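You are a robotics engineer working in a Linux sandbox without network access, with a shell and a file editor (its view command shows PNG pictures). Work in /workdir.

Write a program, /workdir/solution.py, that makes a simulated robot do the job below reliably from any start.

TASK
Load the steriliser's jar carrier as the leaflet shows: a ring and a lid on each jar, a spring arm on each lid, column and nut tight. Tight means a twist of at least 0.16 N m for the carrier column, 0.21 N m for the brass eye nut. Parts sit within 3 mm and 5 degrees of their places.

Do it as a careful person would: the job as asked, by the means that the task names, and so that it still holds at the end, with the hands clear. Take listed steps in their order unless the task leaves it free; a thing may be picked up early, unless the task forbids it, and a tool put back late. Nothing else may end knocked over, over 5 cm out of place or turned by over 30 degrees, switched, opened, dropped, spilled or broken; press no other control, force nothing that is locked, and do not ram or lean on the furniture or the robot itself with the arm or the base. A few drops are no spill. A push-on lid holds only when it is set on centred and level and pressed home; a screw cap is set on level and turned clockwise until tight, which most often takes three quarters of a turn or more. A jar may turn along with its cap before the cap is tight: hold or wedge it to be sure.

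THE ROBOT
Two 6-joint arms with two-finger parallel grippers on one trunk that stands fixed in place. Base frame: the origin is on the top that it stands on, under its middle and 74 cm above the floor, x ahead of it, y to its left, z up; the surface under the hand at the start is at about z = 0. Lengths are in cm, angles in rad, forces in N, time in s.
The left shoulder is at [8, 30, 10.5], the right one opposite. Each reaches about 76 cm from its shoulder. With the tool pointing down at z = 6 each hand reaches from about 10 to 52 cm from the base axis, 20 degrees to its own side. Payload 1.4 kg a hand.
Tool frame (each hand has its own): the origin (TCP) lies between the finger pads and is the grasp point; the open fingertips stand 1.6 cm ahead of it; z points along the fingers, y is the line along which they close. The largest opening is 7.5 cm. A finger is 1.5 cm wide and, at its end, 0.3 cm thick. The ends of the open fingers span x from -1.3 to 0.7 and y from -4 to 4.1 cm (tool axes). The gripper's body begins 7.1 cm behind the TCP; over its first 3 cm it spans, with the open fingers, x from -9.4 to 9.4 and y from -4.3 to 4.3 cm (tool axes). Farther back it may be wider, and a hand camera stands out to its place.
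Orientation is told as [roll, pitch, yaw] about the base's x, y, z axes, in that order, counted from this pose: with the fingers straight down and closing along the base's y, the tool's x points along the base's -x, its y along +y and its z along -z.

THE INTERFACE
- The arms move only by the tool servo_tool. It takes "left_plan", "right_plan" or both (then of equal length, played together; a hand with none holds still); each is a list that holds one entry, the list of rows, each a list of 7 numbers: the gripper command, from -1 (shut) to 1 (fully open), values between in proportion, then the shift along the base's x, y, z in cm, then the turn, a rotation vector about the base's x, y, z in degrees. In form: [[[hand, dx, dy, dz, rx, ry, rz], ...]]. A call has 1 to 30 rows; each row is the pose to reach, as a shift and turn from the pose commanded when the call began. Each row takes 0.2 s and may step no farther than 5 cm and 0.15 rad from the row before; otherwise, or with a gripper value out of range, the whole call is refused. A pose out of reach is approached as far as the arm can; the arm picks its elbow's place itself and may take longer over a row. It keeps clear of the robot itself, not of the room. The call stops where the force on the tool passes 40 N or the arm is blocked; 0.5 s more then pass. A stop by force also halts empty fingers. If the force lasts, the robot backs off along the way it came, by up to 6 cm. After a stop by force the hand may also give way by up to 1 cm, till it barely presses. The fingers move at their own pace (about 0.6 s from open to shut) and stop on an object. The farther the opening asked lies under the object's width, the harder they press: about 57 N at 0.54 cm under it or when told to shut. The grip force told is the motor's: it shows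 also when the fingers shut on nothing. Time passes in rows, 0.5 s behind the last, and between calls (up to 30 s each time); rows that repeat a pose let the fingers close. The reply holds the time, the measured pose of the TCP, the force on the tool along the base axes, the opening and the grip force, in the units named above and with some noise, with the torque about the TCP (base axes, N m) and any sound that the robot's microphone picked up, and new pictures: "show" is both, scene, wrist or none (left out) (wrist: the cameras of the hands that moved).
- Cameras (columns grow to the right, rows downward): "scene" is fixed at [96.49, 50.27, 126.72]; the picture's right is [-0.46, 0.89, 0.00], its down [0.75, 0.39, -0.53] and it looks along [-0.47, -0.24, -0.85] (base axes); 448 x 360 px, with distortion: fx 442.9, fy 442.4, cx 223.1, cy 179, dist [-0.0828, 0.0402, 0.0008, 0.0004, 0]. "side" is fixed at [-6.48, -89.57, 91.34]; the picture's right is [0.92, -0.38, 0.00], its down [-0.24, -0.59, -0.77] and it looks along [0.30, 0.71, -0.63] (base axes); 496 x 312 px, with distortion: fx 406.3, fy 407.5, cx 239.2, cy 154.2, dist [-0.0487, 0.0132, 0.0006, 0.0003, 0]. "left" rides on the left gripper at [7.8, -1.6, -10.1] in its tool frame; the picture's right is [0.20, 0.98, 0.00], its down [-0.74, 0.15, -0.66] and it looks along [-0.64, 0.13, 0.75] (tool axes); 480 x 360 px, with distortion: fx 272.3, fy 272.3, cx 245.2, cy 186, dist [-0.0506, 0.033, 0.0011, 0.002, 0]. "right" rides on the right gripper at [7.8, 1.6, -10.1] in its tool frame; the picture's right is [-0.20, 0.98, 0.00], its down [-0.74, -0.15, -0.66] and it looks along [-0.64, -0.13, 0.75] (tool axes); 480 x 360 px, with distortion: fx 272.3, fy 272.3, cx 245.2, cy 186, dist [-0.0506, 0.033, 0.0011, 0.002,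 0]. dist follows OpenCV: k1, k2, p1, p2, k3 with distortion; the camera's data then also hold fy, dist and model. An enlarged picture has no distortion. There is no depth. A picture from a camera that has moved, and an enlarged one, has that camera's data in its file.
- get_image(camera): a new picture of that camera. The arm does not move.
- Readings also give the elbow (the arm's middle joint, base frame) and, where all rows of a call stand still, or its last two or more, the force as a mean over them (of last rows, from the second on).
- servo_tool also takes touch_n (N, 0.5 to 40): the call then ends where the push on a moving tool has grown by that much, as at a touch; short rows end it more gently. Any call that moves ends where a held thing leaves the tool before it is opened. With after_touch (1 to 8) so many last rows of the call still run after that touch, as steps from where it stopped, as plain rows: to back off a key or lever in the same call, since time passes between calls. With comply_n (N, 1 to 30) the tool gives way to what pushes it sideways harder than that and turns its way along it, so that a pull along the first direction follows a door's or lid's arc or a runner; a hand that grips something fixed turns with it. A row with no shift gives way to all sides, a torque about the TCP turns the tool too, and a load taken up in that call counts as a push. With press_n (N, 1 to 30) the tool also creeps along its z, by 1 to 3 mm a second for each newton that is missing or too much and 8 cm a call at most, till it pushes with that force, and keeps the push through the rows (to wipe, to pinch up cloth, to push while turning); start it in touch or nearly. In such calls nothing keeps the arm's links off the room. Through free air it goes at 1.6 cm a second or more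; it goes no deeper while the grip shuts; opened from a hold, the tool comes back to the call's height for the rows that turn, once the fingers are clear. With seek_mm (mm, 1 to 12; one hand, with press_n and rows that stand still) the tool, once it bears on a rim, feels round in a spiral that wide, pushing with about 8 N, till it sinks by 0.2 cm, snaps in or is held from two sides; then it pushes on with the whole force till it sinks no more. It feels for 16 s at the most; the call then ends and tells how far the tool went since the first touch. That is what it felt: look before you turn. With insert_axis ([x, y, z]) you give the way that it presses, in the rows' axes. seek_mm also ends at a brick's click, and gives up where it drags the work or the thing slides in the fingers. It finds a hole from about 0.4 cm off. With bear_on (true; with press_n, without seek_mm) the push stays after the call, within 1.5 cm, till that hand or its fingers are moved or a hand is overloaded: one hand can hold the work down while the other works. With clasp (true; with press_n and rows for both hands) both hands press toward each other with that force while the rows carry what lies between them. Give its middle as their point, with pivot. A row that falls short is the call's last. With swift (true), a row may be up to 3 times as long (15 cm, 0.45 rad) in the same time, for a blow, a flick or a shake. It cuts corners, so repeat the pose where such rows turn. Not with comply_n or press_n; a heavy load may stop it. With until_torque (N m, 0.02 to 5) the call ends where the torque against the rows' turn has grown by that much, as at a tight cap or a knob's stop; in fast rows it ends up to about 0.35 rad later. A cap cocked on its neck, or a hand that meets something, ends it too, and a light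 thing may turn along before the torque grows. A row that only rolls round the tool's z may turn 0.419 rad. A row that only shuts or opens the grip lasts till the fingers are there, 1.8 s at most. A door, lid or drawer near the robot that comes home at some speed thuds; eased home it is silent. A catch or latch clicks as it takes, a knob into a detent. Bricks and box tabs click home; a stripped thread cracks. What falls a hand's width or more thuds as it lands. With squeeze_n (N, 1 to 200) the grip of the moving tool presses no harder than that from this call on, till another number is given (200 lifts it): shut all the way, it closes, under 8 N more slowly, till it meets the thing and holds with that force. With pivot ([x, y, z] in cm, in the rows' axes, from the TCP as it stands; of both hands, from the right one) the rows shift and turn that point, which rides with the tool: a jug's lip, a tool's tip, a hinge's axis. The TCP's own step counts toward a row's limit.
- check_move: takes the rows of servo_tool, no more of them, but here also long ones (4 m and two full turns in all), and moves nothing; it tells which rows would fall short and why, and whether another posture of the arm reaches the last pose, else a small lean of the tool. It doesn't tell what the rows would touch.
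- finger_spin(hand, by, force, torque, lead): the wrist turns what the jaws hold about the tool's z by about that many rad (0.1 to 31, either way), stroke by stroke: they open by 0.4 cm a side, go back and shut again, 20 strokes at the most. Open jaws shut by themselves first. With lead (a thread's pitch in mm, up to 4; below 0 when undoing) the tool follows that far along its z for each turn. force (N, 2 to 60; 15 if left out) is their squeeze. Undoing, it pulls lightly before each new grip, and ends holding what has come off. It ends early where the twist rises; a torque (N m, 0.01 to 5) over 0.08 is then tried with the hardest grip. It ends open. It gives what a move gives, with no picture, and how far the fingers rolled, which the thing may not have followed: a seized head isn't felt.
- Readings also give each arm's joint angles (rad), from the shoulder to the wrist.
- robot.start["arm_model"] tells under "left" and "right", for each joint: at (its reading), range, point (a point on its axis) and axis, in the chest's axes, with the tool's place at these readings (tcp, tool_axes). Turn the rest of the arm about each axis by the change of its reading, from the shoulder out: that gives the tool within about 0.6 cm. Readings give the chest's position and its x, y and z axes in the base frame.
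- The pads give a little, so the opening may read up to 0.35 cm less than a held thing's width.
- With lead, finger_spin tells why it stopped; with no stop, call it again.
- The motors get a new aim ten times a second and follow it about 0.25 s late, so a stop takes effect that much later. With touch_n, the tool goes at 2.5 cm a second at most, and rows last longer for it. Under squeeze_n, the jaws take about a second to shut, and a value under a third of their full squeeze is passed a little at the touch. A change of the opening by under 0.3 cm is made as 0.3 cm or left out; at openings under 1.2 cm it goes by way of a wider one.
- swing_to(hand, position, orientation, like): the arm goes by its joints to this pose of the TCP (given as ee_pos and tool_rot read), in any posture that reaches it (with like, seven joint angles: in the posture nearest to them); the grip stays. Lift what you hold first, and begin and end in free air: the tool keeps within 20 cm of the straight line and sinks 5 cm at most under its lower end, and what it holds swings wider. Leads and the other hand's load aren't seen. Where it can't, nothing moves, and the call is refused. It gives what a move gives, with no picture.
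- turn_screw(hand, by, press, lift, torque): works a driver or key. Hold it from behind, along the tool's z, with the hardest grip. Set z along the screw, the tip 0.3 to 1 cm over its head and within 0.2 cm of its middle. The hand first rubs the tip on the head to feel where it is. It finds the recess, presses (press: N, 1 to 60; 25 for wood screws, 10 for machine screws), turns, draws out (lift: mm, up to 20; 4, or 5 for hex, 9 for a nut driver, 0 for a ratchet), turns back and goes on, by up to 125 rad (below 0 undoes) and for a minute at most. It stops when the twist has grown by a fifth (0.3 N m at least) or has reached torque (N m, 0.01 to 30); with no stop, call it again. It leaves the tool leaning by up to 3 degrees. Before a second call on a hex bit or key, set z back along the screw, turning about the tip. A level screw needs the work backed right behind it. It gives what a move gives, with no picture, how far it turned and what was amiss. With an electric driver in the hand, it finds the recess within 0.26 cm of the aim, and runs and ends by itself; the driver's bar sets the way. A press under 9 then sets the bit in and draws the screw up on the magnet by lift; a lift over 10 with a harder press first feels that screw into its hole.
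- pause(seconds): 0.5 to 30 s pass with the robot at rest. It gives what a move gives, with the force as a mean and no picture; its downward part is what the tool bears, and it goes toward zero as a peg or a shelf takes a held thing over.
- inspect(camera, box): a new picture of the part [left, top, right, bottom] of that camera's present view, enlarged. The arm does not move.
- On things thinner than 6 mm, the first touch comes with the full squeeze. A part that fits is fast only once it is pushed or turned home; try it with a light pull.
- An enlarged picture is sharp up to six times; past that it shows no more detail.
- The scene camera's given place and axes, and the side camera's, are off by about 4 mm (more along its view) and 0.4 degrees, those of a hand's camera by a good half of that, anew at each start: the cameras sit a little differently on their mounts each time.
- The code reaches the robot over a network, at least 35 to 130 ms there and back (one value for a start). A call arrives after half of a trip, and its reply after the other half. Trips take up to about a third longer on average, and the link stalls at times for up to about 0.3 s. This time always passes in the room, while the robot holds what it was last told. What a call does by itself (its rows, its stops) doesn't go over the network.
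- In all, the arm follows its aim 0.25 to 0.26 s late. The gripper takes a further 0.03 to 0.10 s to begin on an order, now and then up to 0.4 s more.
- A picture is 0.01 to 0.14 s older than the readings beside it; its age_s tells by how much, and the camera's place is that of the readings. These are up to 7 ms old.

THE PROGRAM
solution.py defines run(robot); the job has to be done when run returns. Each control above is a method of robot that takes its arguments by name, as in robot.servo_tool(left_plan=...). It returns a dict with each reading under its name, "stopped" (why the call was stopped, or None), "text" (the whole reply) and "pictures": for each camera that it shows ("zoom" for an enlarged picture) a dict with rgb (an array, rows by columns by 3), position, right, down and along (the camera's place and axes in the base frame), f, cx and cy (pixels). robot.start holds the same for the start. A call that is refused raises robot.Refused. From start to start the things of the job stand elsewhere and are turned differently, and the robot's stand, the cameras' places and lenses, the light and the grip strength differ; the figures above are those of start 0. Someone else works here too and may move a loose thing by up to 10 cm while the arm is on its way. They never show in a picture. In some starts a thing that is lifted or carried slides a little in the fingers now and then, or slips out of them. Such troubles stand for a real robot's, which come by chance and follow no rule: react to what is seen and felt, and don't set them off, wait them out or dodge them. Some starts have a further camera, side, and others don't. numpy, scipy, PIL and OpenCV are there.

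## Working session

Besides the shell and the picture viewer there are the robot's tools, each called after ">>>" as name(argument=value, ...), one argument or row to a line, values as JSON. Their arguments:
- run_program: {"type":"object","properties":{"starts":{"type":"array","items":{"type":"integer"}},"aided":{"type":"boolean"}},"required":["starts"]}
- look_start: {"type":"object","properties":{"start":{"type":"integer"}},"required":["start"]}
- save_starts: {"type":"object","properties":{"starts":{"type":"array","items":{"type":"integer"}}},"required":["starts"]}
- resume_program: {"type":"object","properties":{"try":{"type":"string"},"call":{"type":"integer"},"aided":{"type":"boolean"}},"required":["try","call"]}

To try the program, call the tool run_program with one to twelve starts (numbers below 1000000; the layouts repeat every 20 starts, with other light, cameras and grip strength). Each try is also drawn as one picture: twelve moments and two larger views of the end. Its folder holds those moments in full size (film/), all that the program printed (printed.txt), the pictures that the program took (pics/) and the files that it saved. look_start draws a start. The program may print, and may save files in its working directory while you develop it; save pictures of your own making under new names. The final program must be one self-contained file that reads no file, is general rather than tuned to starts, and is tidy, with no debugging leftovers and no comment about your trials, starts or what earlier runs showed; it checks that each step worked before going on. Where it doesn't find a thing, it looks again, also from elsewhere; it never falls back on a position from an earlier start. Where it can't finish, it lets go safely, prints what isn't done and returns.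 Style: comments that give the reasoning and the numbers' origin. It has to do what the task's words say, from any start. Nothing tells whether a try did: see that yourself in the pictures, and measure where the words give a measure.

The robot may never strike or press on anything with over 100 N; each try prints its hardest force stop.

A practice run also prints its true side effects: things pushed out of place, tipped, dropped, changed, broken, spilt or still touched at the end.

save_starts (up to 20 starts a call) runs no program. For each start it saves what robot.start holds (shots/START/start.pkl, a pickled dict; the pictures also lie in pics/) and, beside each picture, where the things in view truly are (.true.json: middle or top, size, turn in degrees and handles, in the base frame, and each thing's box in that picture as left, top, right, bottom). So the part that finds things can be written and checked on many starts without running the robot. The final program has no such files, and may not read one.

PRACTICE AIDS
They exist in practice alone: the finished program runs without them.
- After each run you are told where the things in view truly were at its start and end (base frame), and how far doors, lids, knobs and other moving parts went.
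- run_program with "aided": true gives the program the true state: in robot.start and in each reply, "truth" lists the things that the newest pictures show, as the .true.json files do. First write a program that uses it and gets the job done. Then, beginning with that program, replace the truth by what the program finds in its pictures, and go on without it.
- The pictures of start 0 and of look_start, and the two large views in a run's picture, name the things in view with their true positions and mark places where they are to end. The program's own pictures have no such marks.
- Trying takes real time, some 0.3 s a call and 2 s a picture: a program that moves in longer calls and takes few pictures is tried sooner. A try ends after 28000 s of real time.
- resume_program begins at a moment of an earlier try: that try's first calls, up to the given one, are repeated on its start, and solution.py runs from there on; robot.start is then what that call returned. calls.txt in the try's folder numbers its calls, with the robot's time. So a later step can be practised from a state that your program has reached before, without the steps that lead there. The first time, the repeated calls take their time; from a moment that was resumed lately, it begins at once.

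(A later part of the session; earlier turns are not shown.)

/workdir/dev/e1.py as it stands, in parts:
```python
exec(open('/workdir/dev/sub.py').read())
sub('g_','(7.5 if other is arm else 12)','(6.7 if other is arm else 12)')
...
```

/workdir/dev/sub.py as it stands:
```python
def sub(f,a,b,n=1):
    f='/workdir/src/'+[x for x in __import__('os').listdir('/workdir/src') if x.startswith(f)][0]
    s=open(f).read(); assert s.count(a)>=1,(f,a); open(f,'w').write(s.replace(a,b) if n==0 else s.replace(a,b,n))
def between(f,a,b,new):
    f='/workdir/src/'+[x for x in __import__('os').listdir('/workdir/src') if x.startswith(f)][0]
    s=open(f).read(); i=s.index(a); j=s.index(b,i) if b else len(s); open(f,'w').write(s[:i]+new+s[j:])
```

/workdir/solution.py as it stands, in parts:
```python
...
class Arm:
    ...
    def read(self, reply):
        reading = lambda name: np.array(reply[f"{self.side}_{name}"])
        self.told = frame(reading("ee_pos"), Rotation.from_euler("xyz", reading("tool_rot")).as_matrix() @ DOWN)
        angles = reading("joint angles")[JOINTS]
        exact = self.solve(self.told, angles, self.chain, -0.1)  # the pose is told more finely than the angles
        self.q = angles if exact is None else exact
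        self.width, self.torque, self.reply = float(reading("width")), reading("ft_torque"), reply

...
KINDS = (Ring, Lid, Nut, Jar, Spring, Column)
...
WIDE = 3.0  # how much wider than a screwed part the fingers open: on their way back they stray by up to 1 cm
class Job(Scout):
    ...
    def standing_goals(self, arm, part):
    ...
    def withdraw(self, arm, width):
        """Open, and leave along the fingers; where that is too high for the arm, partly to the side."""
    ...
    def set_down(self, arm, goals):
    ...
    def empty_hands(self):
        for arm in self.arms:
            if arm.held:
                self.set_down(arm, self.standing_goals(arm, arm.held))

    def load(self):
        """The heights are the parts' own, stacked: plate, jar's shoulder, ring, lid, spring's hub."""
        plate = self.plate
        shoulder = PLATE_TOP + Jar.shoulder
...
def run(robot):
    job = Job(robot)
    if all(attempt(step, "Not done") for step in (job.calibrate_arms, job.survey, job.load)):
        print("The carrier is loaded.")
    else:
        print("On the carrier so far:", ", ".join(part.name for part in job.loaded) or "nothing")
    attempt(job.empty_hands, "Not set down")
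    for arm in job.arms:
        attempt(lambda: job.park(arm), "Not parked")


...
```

```bash
cd /workdir; grep -l -i "crack" runs/0[456]*/log.txt | head; grep -h -o -i "sound[^]]*" runs/061*/log.txt | cut -c1-80 | sort | uniq -c | sort -rn | head; sed -n 1,94p src/a_geo.py; cat src/b_arm.py
```

```text
"""Loads the steriliser's jar carrier in the leaflet's order: column, jars, rings, lids, spring, eye nut.

The parts have to be placed to about a millimetre, but the readings are off by several. So both arms
first calibrate themselves on the grid of holes in the carrier's plate, and every move allows for the
joints' friction. Parts are found by colour and shape in the hands' cameras and then fitted, edge by
edge, in enlarged pictures: before each grip, in the fingers, over the seat and after letting go.
Whatever turns out to have been moved or to have slipped is searched for and taken up again.

Lengths are in cm, angles in rad, forces in N; poses are 4 x 4 matrices in the base frame.
"""
import itertools

import cv2
import numpy as np
from scipy.optimize import least_squares
from scipy.sparse.csgraph import dijkstra
from scipy.spatial import cKDTree
from scipy.spatial.transform import Rotation

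X, Y, Z = np.eye(3)
DEG = np.pi / 180
DOWN = np.diag([-1.0, 1.0, -1.0])  # the tool's axes at roll = pitch = yaw = 0
inverse = np.linalg.inv


class Failed(Exception):
    """A step could not be done; the text says which."""


class Lost(Failed):
    """A part is not where it was thought to be: it was moved, or it slipped from the fingers."""

    def __init__(self, part):
        super().__init__(f"the {part.name} is not where it was")
        self.part = part


# ---------------------------------------------------------------- geometry

def norm(v):
    return np.linalg.norm(v, axis=-1)


def unit(v):
    return v / np.maximum(norm(v), 1e-12)[..., None]


def cross(a, b):
    return a[..., [1, 2, 0]] * b[..., [2, 0, 1]] - a[..., [2, 0, 1]] * b[..., [1, 2, 0]]


def flat(v):
    return v * [1, 1, 0]


def heading(angle):
    return np.array([np.cos(angle), np.sin(angle), 0.0])


def bearing(v):
    return np.arctan2(v[1], v[0])


def between(a, b):
    return np.arctan2(norm(cross(a, b)), a @ b)


def rot(vector):
    return cv2.Rodrigues(np.asarray(vector, float))[0]


def rotvec(matrix):
    return cv2.Rodrigues(np.ascontiguousarray(matrix[:3, :3]))[0].ravel()


def swing(a, b):
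    """The shortest rotation that takes direction a to direction b."""
    return rot(unit(cross(a, b)) * between(a, b))


def frame(position=(0, 0, 0), rotation=np.eye(3)):
    pose = np.eye(4)
    pose[:3, :3], pose[:3, 3] = rotation, position
    return pose


def place(pose, points):
    return np.asarray(points, float) @ pose[:3, :3].T + pose[:3, 3]


def place_all(poses, points):
    poses = np.asarray(poses)
    return points @ poses[:, :3, :3].transpose(0, 2, 1) + poses[:, None, :3, 3]



# ---------------------------------------------------------------- the arms

OPENING = 7.5
EMPTY = 0.07  # under this opening the fingers hold nothing: a ring is 0.3 thick, and the pads give 0.2 on it
JOINTS = [0, 1, 3, 4, 5, 6]  # the third of the seven readings belongs to no joint
WRIST = np.array([-4.4, 0, -16.7])  # where the last two axes cross, in the tool's axes, by the arm's model
# How far (rad) a joint stays behind its aim through friction, measured by stepping each one.
FRICTION = np.array([11, 16, 17, 20, 21, 15]) / 1000
SCATTER = 0.0025  # by this much it changes from one move to the next
STIFFNESS = np.array([80, 80, 80, 10, 10, 10]) * 100  # N cm per rad, from the joints' lag against a push
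# What the readings don't know of: the joints' zeros, how far the middle four sag for each cm of
# the hand's lever, a tilt of the foot, a shift of the wrist and one of the foot. The usual values
# and their spread come from calibrating on many pictures of the plate.
USUAL_ERRORS = np.r_[0, 0.01, [0] * 4, 0, 5e-5, 7e-4, 8e-4, 0, -0.01, [0] * 6]
ERROR_SPREAD = np.r_[0.02, 0.015, 0.02, [0.04] * 3, 5e-5, 1.5e-4, 3e-4, 3e-4, 0.012, 0.012, [0.08] * 3, 0.7, 0.7, 0.25]
# Corners of one finger in the tool's axes, y counted from its inner face, measured in pictures
# that one hand took of the other: a straight edge on the camera's side, a wide fin on the other.
FINGER = np.array([[0.7, -0.05, 1.6], [0.7, 0.4, 1.6], [-0.8, -0.05, 1.6], [-0.8, 0.4, 1.6], [0.7, 2.5, -5.2],
                   [0.7, 2.5, -7.5], [0.7, 0.0, -7.5], [-9.5, -0.05, -5.7], [-9.5, 2.5, -7.5]])
# The hand behind the fingers as balls (x, y, z, radius) in the tool's axes: its body, the camera
# of either hand with its bracket, and the wrist's motors.
HAND = np.array([[x, y, -8.2, 1.6] for x in (-7.8, -4.4, -0.9) for y in (-2.8, 0, 2.8)]
                + [[7.8, -1.6, -10.3, 1.9], [7.8, 1.6, -10.3, 1.9], [3.5, 0, -11, 1.8]]
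                + [[-4.4, 0, -12, 3.3], [-4.4, 0, -16.7, 3.8], [-8.4, 0, -16.7, 3.8]])
# One finger likewise, y counted from its inner face, in rows from the tip to the root of the fin.
FINGER_BALLS = np.array([[x, radius, z, radius] for z, fin, radius, count in
                         ((1.4, -0.5, 0.2, 2), (0.5, -1.2, 0.3, 3), (-0.6, -2.0, 0.4, 3), (-2.0, -3.0, 0.55, 4),
                          (-3.6, -4.3, 0.8, 4), (-5.2, -6.4, 1.05, 4), (-6.8, -8.4, 1.25, 4))
                         for x in np.linspace(fin, 0.7 - radius, count)])


def hand_balls(width):
    one = FINGER_BALLS + [0, min(width, OPENING) / 2, 0, 0]
    return np.r_[HAND, one, one * [1, -1, 1, 1]]


class Arm:
    """One arm: its kinematics, corrected by calibration, and moves that allow for joint friction."""

    def __init__(self, robot, side):
        self.robot, self.side = robot, side
        model, chest = robot.start["arm_model"][side], np.array(robot.start["chest position"])
        self.zero = np.array(model["at"])[JOINTS]
        self.limits = np.array(model["range"])[JOINTS].T
        self.points = np.array(model["point"])[JOINTS] + chest
        self.axes = unit(np.array(model["axis"])[JOINTS])
        self.tool = frame(model["tcp"] + chest, Rotation.from_matrix(np.transpose(model["tool_axes"])).as_matrix())
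        self.foot = flat(self.points[0])
        self.errors = USUAL_ERRORS
        self.mount = np.eye(4)  # where the camera truly sits, seen from where it is said to sit
        self.grey = np.zeros(3)  # the hues with which it shows the plate's bare steel
        self.grip = 1.0
        self.held, self.hold = None, None  # the part in the fingers, and its pose in the tool's axes
        self.q = self.zero
        self.read(robot.start)
        self.slack, self.way = FRICTION.copy(), np.zeros(6)  # each joint's friction, and how it last turned
        self.spread = np.tile(np.diag([0.0, 0.003 ** 2]), (6, 1, 1))
        self.forget_aim()
        self.lens = self.mounted(View(robot.start["pictures"][side]))
        self.eye = self.lens.on_tool

    # -- kinematics

    def chain(self, q):
        """The tool's pose as the motors read it, with a point and the direction of each joint's axis."""
        rotation, origin, points, axes = np.eye(3), np.zeros(3), np.empty((6, 3)), np.empty((6, 3))
        for i in range(6):
            points[i], axes[i] = rotation @ self.points[i] + origin, rotation @ self.axes[i]
            rotation = rotation @ rot(self.axes[i] * (q[i] - self.zero[i]))
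            origin = points[i] - rotation @ self.points[i]
        return frame(origin, rotation) @ self.tool, points, axes

    def true_chain(self, q, errors=None):
        errors = self.errors if errors is None else errors
        pose, points, axes = self.chain(q + errors[:6])
        sweeps = cross(axes, pose[:3, 3] - points)
        sag = np.r_[0, errors[6:10], 0] * cross(axes, points - place(pose, -10 * Z))[:, 2]
        tilt = np.r_[errors[10:12], 0]
        wrist = np.c_[axes[4], cross(axes[5], axes[4]), axes[5]]
        shift = sag @ sweeps + cross(tilt, pose[:3, 3] - self.foot) + wrist @ errors[12:15] + errors[15:]
        return frame(pose[:3, 3] + shift, rot(sag @ axes + tilt) @ pose[:3, :3]), points, axes

    @property
    def pose(self):
        return self.true_chain(self.q)[0]

    @property
    def tip(self):
        return self.pose[:3, 3]

    @property
    def balls(self):
        """The hand with what it holds."""
        load = place(self.hold, self.held.shell[::5]) if self.held else np.empty((0, 3))
        return np.r_[hand_balls(self.width), np.c_[load, np.full(len(load), 0.2)]]

    def solve(self, goal, seed=None, chain=None, margin=0.035):
        """Joint angles for a pose, kept a friction band off the joints' ends; None if out of reach."""
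        chain, q = chain or self.true_chain, self.q if seed is None else seed
        last = np.inf
        for step in range(40):
            pose, points, axes = chain(q)
            miss = np.r_[goal[:3, 3] - pose[:3, 3], 20 * rotvec(goal[:3, :3] @ pose[:3, :3].T)]
            if norm(miss) < 0.003 and (step or np.all(np.abs(q - self.limits.mean(0))
                                                      < np.ptp(self.limits, axis=0) / 2 - margin)):
                return q
            if step > 5 and norm(miss) > 0.98 * last:
                break
            last = norm(miss)
            jacobian = np.r_[cross(axes, pose[:3, 3] - points).T, 20 * axes.T]
            change = np.linalg.solve(jacobian.T @ jacobian + 0.05 * np.eye(6), jacobian.T @ miss)
            q = np.clip(q + change / max(1, np.abs(change).max() / 0.6),
                        self.limits[0] + margin, self.limits[1] - margin)
        return None

    def postures(self, tools):
        """Joint angles for many poses at once, with the elbow up; in closed form, so good to a degree or two."""
        square = np.array([0, 0, 1, 1, 1, 0]) * np.pi / 2  # here every joint's axis lies along one of the base's
        pose, points, axes = self.chain(square)
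        in_plane = lambda point: point[0] - self.foot[0] + 1j * point[2]
        shoulder, elbow, forearm, crossing = map(in_plane, (*points[1:4], place(pose, WRIST)))
        upper, lower = elbow - shoulder, forearm - elbow
        wrists = tools[:, :3, :3] @ WRIST + tools[:, :3, 3] - self.foot
        direction = bearing(wrists.T)
        turn = Rotation.from_rotvec(np.outer(-direction, Z)).as_matrix() @ tools[:, :3, :3] @ pose[:3, :3].T
        pitch = np.arctan2(turn[:, 0, 2], turn[:, 2, 2])
        span = norm(wrists[:, :2]) + 1j * wrists[:, 2] + (forearm - crossing) * np.exp(-1j * pitch) - shoulder
        cosine = (np.abs(span) ** 2 - abs(upper) ** 2 - abs(lower) ** 2) / (2 * abs(upper) * abs(lower))
        bend = np.angle(lower / upper) + np.arccos(np.clip(cosine, -1, 1))
        lift = np.angle((upper + lower * np.exp(-1j * bend)) / span)
        turns = np.c_[direction, lift, bend, pitch - lift - bend,
                      -np.arcsin(np.clip(turn[:, 1, 2], -1, 1)), np.arctan2(turn[:, 1, 0], turn[:, 1, 1])]
        return square - self.errors[:6] + turns * np.sum(axes * [Z, Y, Y, Y, X, Z], 1).round()

    def leeway(self, tools):
        """For each pose, how far (rad) the joints stay from their ends; the elbow is to stay bent by 0.25."""
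        q = self.postures(tools)
        return np.minimum(q - self.limits[0] - [0, 0, 0.25, 0, 0, 0], self.limits[1] - q).min(1)

    def posture(self, goal):
        return self.solve(goal, np.clip(self.postures(goal[None])[0], *self.limits))

    def leaning(self, position, lean=0.0, roll=0.0):
        """The tool at a position, leaning away from the shoulder and rolled about its own axis."""
        outward = rot(Z * bearing(position - self.foot))
        return frame(position, outward @ rot(-Y * lean) @ rot(Z * roll) @ DOWN)

    # -- readings

    def read(self, reply):
        reading = lambda name: np.array(reply[f"{self.side}_{name}"])
        self.told = frame(reading("ee_pos"), Rotation.from_euler("xyz", reading("tool_rot")).as_matrix() @ DOWN)
        angles = reading("joint angles")[JOINTS]
        exact = self.solve(self.told, angles, self.chain, -0.1)  # the pose is told more finely than the angles
        self.q = angles if exact is None else exact
        self.width, self.torque, self.reply = float(reading("width")), reading("ft_torque"), reply

    def forget_aim(self):
        """After a call that steers by itself, the aim is only known to lie near the joints."""
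        self.aim = self.q.copy()
        self.spread[:, 0, :], self.spread[:, :, 0] = 0, 0
        self.spread[:, 0, 0] = FRICTION ** 2

    def learn_friction(self, before, last_aim, way):
        """Kalman update of the middle and the half width of each joint's friction band."""
        drift = 0.001 + 0.01 * min(np.abs(self.q - before).max(), 0.4)
        for j in range(6):
            miss = last_aim[j] - self.slack[j] * way[j] - self.q[j]
            # A miss beyond the friction's own scatter comes from a load, which shifts the whole band.
            self.spread[j] += np.diag([drift ** 2 + max(miss ** 2 - (2 * SCATTER) ** 2, 0), (0.4 * drift) ** 2])
            moved = (self.q[j] - before[j]) * way[j] > 0.002
            if abs(way[j]) == 1 and (moved or miss * way[j] > 0):
                row = np.array([1.0, way[j]])
                gain = self.spread[j] @ row / (row @ self.spread[j] @ row + SCATTER ** 2)
                self.aim[j] -= gain[0] * miss
                self.slack[j] = np.clip(self.slack[j] + gain[1] * miss, 0.5 * FRICTION[j], 1.6 * FRICTION[j])
                self.spread[j] -= np.outer(gain, row @ self.spread[j])
        self.aim = np.clip(self.aim, self.q - self.slack, self.q + self.slack)

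    # -- moves

    def send(self, aims, **options):
        """Command these joint aims, one a row, with rows put between where a step would be too long."""
        poses, last = [], self.aim
        for aim in aims:
            aim = np.clip(aim, self.limits[0] + 0.004, self.limits[1] - 0.004)
            a, b = self.chain(last)[0], self.chain(aim)[0]
            count = int(max(norm(b[:3, 3] - a[:3, 3]) / 4.5, norm(rotvec(b @ inverse(a))) / 0.135)) + 1
            poses += [last + (aim - last) * (i + 1) / count for i in range(count)]
            last = aim
        for batch in np.array_split(np.array(poses), (len(poses) + 29) // 30):
            start = self.chain(self.aim)[0]
            rows = [[self.grip, *(pose[:3, 3] - start[:3, 3]), *rotvec(pose @ inverse(start)) / DEG]
                    for pose in (self.chain(aim)[0] for aim in batch)]
            self.read(self.robot.servo_tool(**{self.side + "_plan": [np.array(rows).tolist()]}, **options))
            self.aim = batch[-1].copy()
            if self.reply["stopped"]:
                self.forget_aim()
            if self.held and ("left the tool" in str(self.reply["stopped"]) or self.width < EMPTY):
                raise Lost(self.let_go())
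            if self.reply["stopped"]:
                return False
        return True

    def bias(self, q, push=0.0):
        """How far the aims must lead the joints to bear the held part and to push it down (N) as well."""
        pose, points, axes = self.chain(q)
        middle = place(pose @ self.hold, Z * self.held.height / 2) if self.held else pose[:3, 3]
        return cross(axes, middle - points)[:, 2] * ((self.held.weight if self.held else 0) - push) / STIFFNESS

    def follow(self, path, free=True, push=(0, 0), **options):
        """Move through these joint angles, each aim leading its joint by the friction band.

        The last row puts the aim back in the middle of the band, where the joint stays at rest.
        With free=False the tool may be held up by something, so the end says nothing about friction.
        push is the downward force at the start and the end of the way."""
        before, last, way, aims = self.q, self.q, np.zeros(6), []
        for q, force in zip(path, np.linspace(*push, len(path) + 1)[1:]):
            way = np.clip(way + (q - last) / 0.0007, -1, 1)
            bias = self.bias(q, force)
            aims.append(q + bias + self.slack * way)
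            last = q
        self.way = np.where(way == 0, self.way, way)
        if not self.send(aims + [aims[-1]] * 2 + [last + bias], **options):
            return False
        if np.abs(self.q - last).max() > 0.12:  # the robot ended the call early
            self.forget_aim()
            return False
        if free:
            self.aim -= bias
            self.learn_friction(before, aims[-1] - bias, way)
            self.aim += bias
        return True

    def straight(self, goals, step=1.5, start=None, seed=None):
        """Joint angles along straight lines through the poses; None if a part is out of reach."""
        path, last = [self.q if seed is None else seed], self.pose if start is None else start
        for goal in goals:
            length = max(norm(goal[:3, 3] - last[:3, 3]), 20 * norm(rotvec(goal @ inverse(last))))
            count = int(length / step) + 1
            for i in range(count):
                q = self.solve(blend(last, goal, (i + 1) / count), path[-1], margin=0.012)
                if q is None:
                    return None
                path.append(q)
            last = goal
        return path[1:]

    def line(self, *goals, step=1.5, **options):
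        path = self.straight(goals, step)
        if path is None:
            raise Failed(f"the {self.side} arm cannot reach along its way")
        return self.follow(path, **options)

    def miss(self, goal, point, twist):
        """The error of a point that rides with the tool, and what each joint does to it.

        Height counts half, a radian of tilt as 4 cm and one about the vertical as `twist` cm."""
        weights = np.array([1, 1, 0.5, 4, 4, twist])
        pose, points, axes = self.true_chain(self.q)
        return (weights * np.r_[place(goal, point) - place(pose, point), rotvec(goal @ inverse(pose))],
                weights[:, None] * np.r_[cross(axes, place(pose, point) - points).T, axes.T])

    def edge_to(self, goal, point=np.zeros(3), twist=1.0, **options):
        """One small move toward a pose. Each joint that moves adds its scatter, twice that if it
        turns back, so only those move that help."""
        miss, jacobian = self.miss(goal, point, twist)
        choices = []
        for used in itertools.product((0, 1), repeat=6):
            part = jacobian * used
            change = np.linalg.solve(part.T @ part + 0.3 * np.eye(6), part.T @ miss)
            scatter = SCATTER * np.where(change * self.way < 0, 2, 1)
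            beyond = np.any(np.abs(self.q + change - self.limits.mean(0)) > np.ptp(self.limits, axis=0) / 2 - 0.01)
            choices.append((np.sum((part @ change - miss) ** 2) + np.sum((part * scatter) ** 2) + beyond, change))
        change = min(choices[1:], key=lambda choice: choice[0])[1]
        steps = int(np.abs(change).max() / 0.02) + 1
        return self.follow([self.q + change * (i + 1) / steps for i in range(steps)], **options)

    def settle(self, goal, point=np.zeros(3), twist=1.0, within=0.1, tries=4, **options):
        for _ in range(tries):
            if norm(self.miss(goal, point, twist)[0]) > within:
                self.edge_to(goal, point, twist, **options)

    def let_go(self):
        """Count the held part as standing where the hand now has it."""
        part, self.held = self.held, None
        part.pose = self.pose @ self.hold
        return part

    def open_to(self, width, rows=1, **options):
        self.grip = float(np.clip(2 * width / OPENING - 1, -1, 1))
        self.send([self.aim] * rows, **options)

    # -- the hand's camera

    def camera(self, tool):
        return tool @ self.eye @ self.mount

    def look(self, points=None):
        """The hand camera's view, at its calibrated pose; enlarged round the points, if any are given."""
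        if points is None:
            picture = self.robot.get_image(camera=self.side)["pictures"][self.side]
        else:
            pixels = self.lens.pixels(points, self.camera(self.pose))
            low, high = pixels.min(0), pixels.max(0)
            size = self.lens.size * np.clip(np.max((high - low) / self.lens.size), 1 / 6, 1)
            corner = np.clip((low + high - size) / 2, 0, self.lens.size - size)
            box = [int(round(v)) for v in (*corner, *(corner + size))]
            picture = self.robot.inspect(camera=self.side, box=box)["pictures"]["zoom"]
        return self.mounted(View(picture))

    def mounted(self, view):
        """Put a view just taken at its calibrated pose, and mark what the hand hides in it."""
        view.q, view.on_tool, view.grey = self.q, inverse(self.told) @ view.pose, self.grey
        view.pose = self.pose @ view.on_tool @ self.mount
        body = np.array(list(itertools.product((0.7, -3), (-7, 7), (-6.5, -8.5))))
        fingers = [(FINGER + [0, self.width / 2, 0]) * [1, side, 1] for side in (1, -1)]
        for corners in (body, *fingers):
            view.hide(place(self.pose, corners))
        return view

    def sharpness(self, tool, points):
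        """The pixels per cm with which the open hand's camera would show level ground at these points."""
        camera = self.camera(tool)
        sight = camera[:3, 3] - points
        shown = self.lens.sees(self.lens.pixels(points, camera)) & (sight @ camera[:3, 2] < 0)
        return shown * self.lens.focal[0] / norm(sight) * np.sqrt(np.maximum(unit(sight)[:, 2], 0))
```

```bash
cd /workdir; cat src/c_plate.py src/d_calibrate.py
```

```text
# ---------------------------------------------------------------- the carrier's plate

PLATE_TOP = 0.8
# The plate's holes, measured in pictures from above: a square grid, 2 to 9 cm from the middle.
PITCH = 1.2


def find_holes(view, middle, half):
    """Pixels of dark round spots, 0.5 cm wide and lighter all round, at the plate's height."""
    step, reach = 0.06, 7
    colours, shown, points = view.from_above([*middle[:2], PLATE_TOP], half, step)
    level = np.log(colours.astype(np.float32).mean(2) + 8)
    smooth = cv2.GaussianBlur(level, (0, 0), 2)
    depth = cv2.morphologyEx(smooth, cv2.MORPH_BLACKHAT, cv2.getStructuringElement(cv2.MORPH_ELLIPSE, (13, 13)))
    shown = cv2.erode(shown.astype(np.uint8), np.ones((2 * reach + 1,) * 2), borderValue=0) > 0
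    down, across = np.mgrid[-reach:reach + 1, -reach:reach + 1]
    disc = np.hypot(down, across) <= reach + 0.5
    rim = disc & (np.hypot(down, across) > reach - 0.9)
    found = []
    for y, x in zip(*np.nonzero((depth == cv2.dilate(depth, np.ones((11, 11)))) & (depth > 0.1) & shown)):
        patch = level[y - reach:y + reach + 1, x - reach:x + reach + 1]
        low, around, high = np.percentile(patch[rim], [5, 50, 95])
        dip = around - smooth[y, x]
        if dip > 0.1 and low > around - 0.35 * dip and high < around + 0.5 * dip:
            weight = np.clip((around - patch) / dip - 0.3, 0, 0.5) * disc
            found.append(points[y, x] + step * np.array([(weight * across).sum(), (weight * down).sum(), 0])
                         / weight.sum())
    return view.pixels(np.reshape(found, (-1, 3)))


def grow_grid(spots):
    """The largest set of the points that forms a square grid of the holes' pitch, with grid indices."""
    tree = cKDTree(spots)
    pairs = tree.query_pairs(1.25 * PITCH, output_type="ndarray")
    links = spots[pairs[:, 1]] - spots[pairs[:, 0]]
    good = norm(links) > 0.75 * PITCH
    if good.sum() < 8:
        return None
    angle = np.angle(np.exp(4j * np.arctan2(links[good, 1], links[good, 0])).sum()) / 4
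    basis = PITCH * rot(Z * angle)[:2, :2]
    best = None
    for seed in np.argsort(-np.bincount(pairs[good].ravel(), minlength=len(spots)))[:12:3]:
        cells = (spots - spots[seed]) @ np.linalg.inv(basis).T
        for radius in (1.6, 2.5, 4, 6, 9, 13, 16):
            used = (norm(cells - cells.round()) < 0.22) & (norm(cells) < radius)
            if used.sum() < 4 or np.linalg.matrix_rank(cells[used].round()) < 2:
                break
            if used.sum() < 14:
                warp = np.linalg.lstsq(np.c_[spots[used], np.ones(used.sum())], cells[used].round(), rcond=None)[0]
                cells = np.c_[spots, np.ones(len(spots))] @ warp
            else:
                warp = cv2.findHomography(spots[used], cells[used].round())[0]
                if warp is None:
                    break
                cells = cv2.perspectiveTransform(spots[None], warp)[0]
        else:
            if best is None or used.sum() > len(best[0]):
                best = np.nonzero(used)[0], cells[used].round()
    return best


def fit_camera(view, points, pixels, guess, sureness):
    """The camera's pose among known points, held to a guess by its sureness (cm, rad)."""
    scale = np.repeat(sureness, 3)
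    noise = 0.15 * np.sqrt(view.focal[0] / 272)
    misfit = lambda step: np.r_[(view.pixels(points, nudged(guess, step)) - pixels).ravel() / noise, step / scale]
    fit = least_squares(misfit, np.zeros(6), loss="soft_l1", f_scale=1.5, x_scale=[1, 1, 1, 0.05, 0.05, 0.05])
    return nudged(guess, fit.x), np.median(np.abs(fit.fun[:-6]))


def find_plate(view, middle, half):
    """The plate's pose in a view that shows most of it, good for any error of the camera's pose."""
    pixels = find_holes(view, middle, half)
    grid = grow_grid(view.at_height(pixels, PLATE_TOP)[:, :2]) if len(pixels) > 30 else None
    if grid is None or len(grid[0]) < 30:
        return None
    pixels, cells = pixels[grid[0]], grid[1]
    # Only one place of the middle leaves every hole inside the pattern.
    middles = np.array(list(itertools.product(range(-6, 7), repeat=2))) + cells.mean(0).round()
    radii = norm(cells[None] - middles[:, None]) * PITCH
    inside = (radii > 2.0) & (radii < 9.0)
    second, first = np.argsort(inside.sum(1))[-2:]
    if inside[first].mean() < 0.95 or inside[first].sum() - inside[second].sum() < 2:
        return None
    pixels, points = pixels[inside[first]], (cells - middles[first])[inside[first]] * PITCH
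    seen = view.at_height(pixels, PLATE_TOP)[:, :2]
    a, b = (points - points.mean(0)) @ [1, 1j], (seen - seen.mean(0)) @ [1, 1j]
    rotation = rot(Z * np.angle(np.vdot(a, b)))
    plate = frame(np.r_[seen.mean(0), 0] - rotation @ np.r_[points.mean(0), 0], rotation)
    points = np.c_[points, np.full(len(points), PLATE_TOP)]
    camera, misfit = fit_camera(view, points, pixels, inverse(plate) @ view.pose, (5, 0.3))
    return view.pose @ inverse(camera) if misfit < 1.5 else None


def calibrate(arm, views, plate=None):
    """Fit the arm's errors and its camera's mount to views of the plate; gives its pose and the misfit (cm).

    Each view carries the camera's pose among the plate's holes, which owes nothing to the readings.
    A given plate pose is kept, which puts both arms into one frame."""
    # By the robot's description, the camera's mount is off by 2 mm and a quarter of a degree.
    expected = np.r_[ERROR_SPREAD, [0.15] * 3, [0.004] * 3, [5, 5, 0.3] if plate is None else [1e-3, 1e-3, 1e-5]]
    if plate is None:
        plate = frame(flat(views[0].plate[:3, 3]), rot(Z * bearing(views[0].plate[:3, 0])))
    measured = [inverse(same_way(view.plate, plate)) @ view.pose for view in views]

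    def unpack(scaled):
        values = scaled * expected
        return (USUAL_ERRORS + values[:-9], nudged(np.eye(4), values[-9:-3]),
                nudged(plate, [*values[-3:-1], 0, 0, 0, values[-1]]))

    def misfit(scaled):
        errors, mount, where = unpack(scaled)
        rows = []
        for view, camera in zip(views, measured):
            tool = arm.true_chain(view.q, errors)[0]
            seen = where @ camera @ inverse(view.on_tool @ mount)
            rows += [(tool[:3, 3] - seen[:3, 3]) / 0.05, rotvec(tool @ inverse(seen)) / (0.12 * DEG)]
        return np.r_[np.ravel(rows), scaled]

    fit = least_squares(misfit, np.zeros(len(expected)), max_nfev=15)
    arm.errors, arm.mount, where = unpack(fit.x)
    return where, 0.05 * np.sqrt(np.mean(fit.fun[:-len(expected)] ** 2))


def same_way(pose, like):
    """The pose of a thing with four equal sides, counted from the side that is nearest to another pose's."""
    quarters = round((bearing(like[:3, 0]) - bearing(pose[:3, 0])) / (np.pi / 2))
    return pose @ frame(rotation=rot(Z * quarters * np.pi / 2))
```

```bash
cd /workdir; python3 - <<'E'
exec(open('dev/sub.py').read())
sub('k_','''                self.set_down(arm, self.standing_goals(arm, arm.held))

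''','''                self.set_down(arm, self.standing_goals(arm, arm.held))
            elif arm.grip == -1:  # it may still be shut on a part that it was screwing
                self.withdraw(arm, arm.width + WIDE)

''')
sub('l_','''        print("On the carrier so far:", ", ".join(part.name for part in job.loaded) or "nothing")
''','''        for kind in KINDS:
            lacking = kind.count - sum(isinstance(part, kind) for part in job.loaded)
            if lacking:
                print(f"Not on the carrier: {kind.name} ({lacking} of {kind.count})")
''')
E
cat src/*.py > solution.py; python3 -m py_compile solution.py && python3 -m pyflakes solution.py 2>&1 | head; awk 'length>120' solution.py; grep -n -i "trial\|start [0-9]\|earlier run\|debug\|TODO\|open(" solution.py; md5sum solution.py; cp -r src bak/src13; cp solution.py bak/final_v1.py
```

```text
python3.13: No module named pyflakes
f7e39b03eddaae9b62cba2fd5414fee8  solution.py
```

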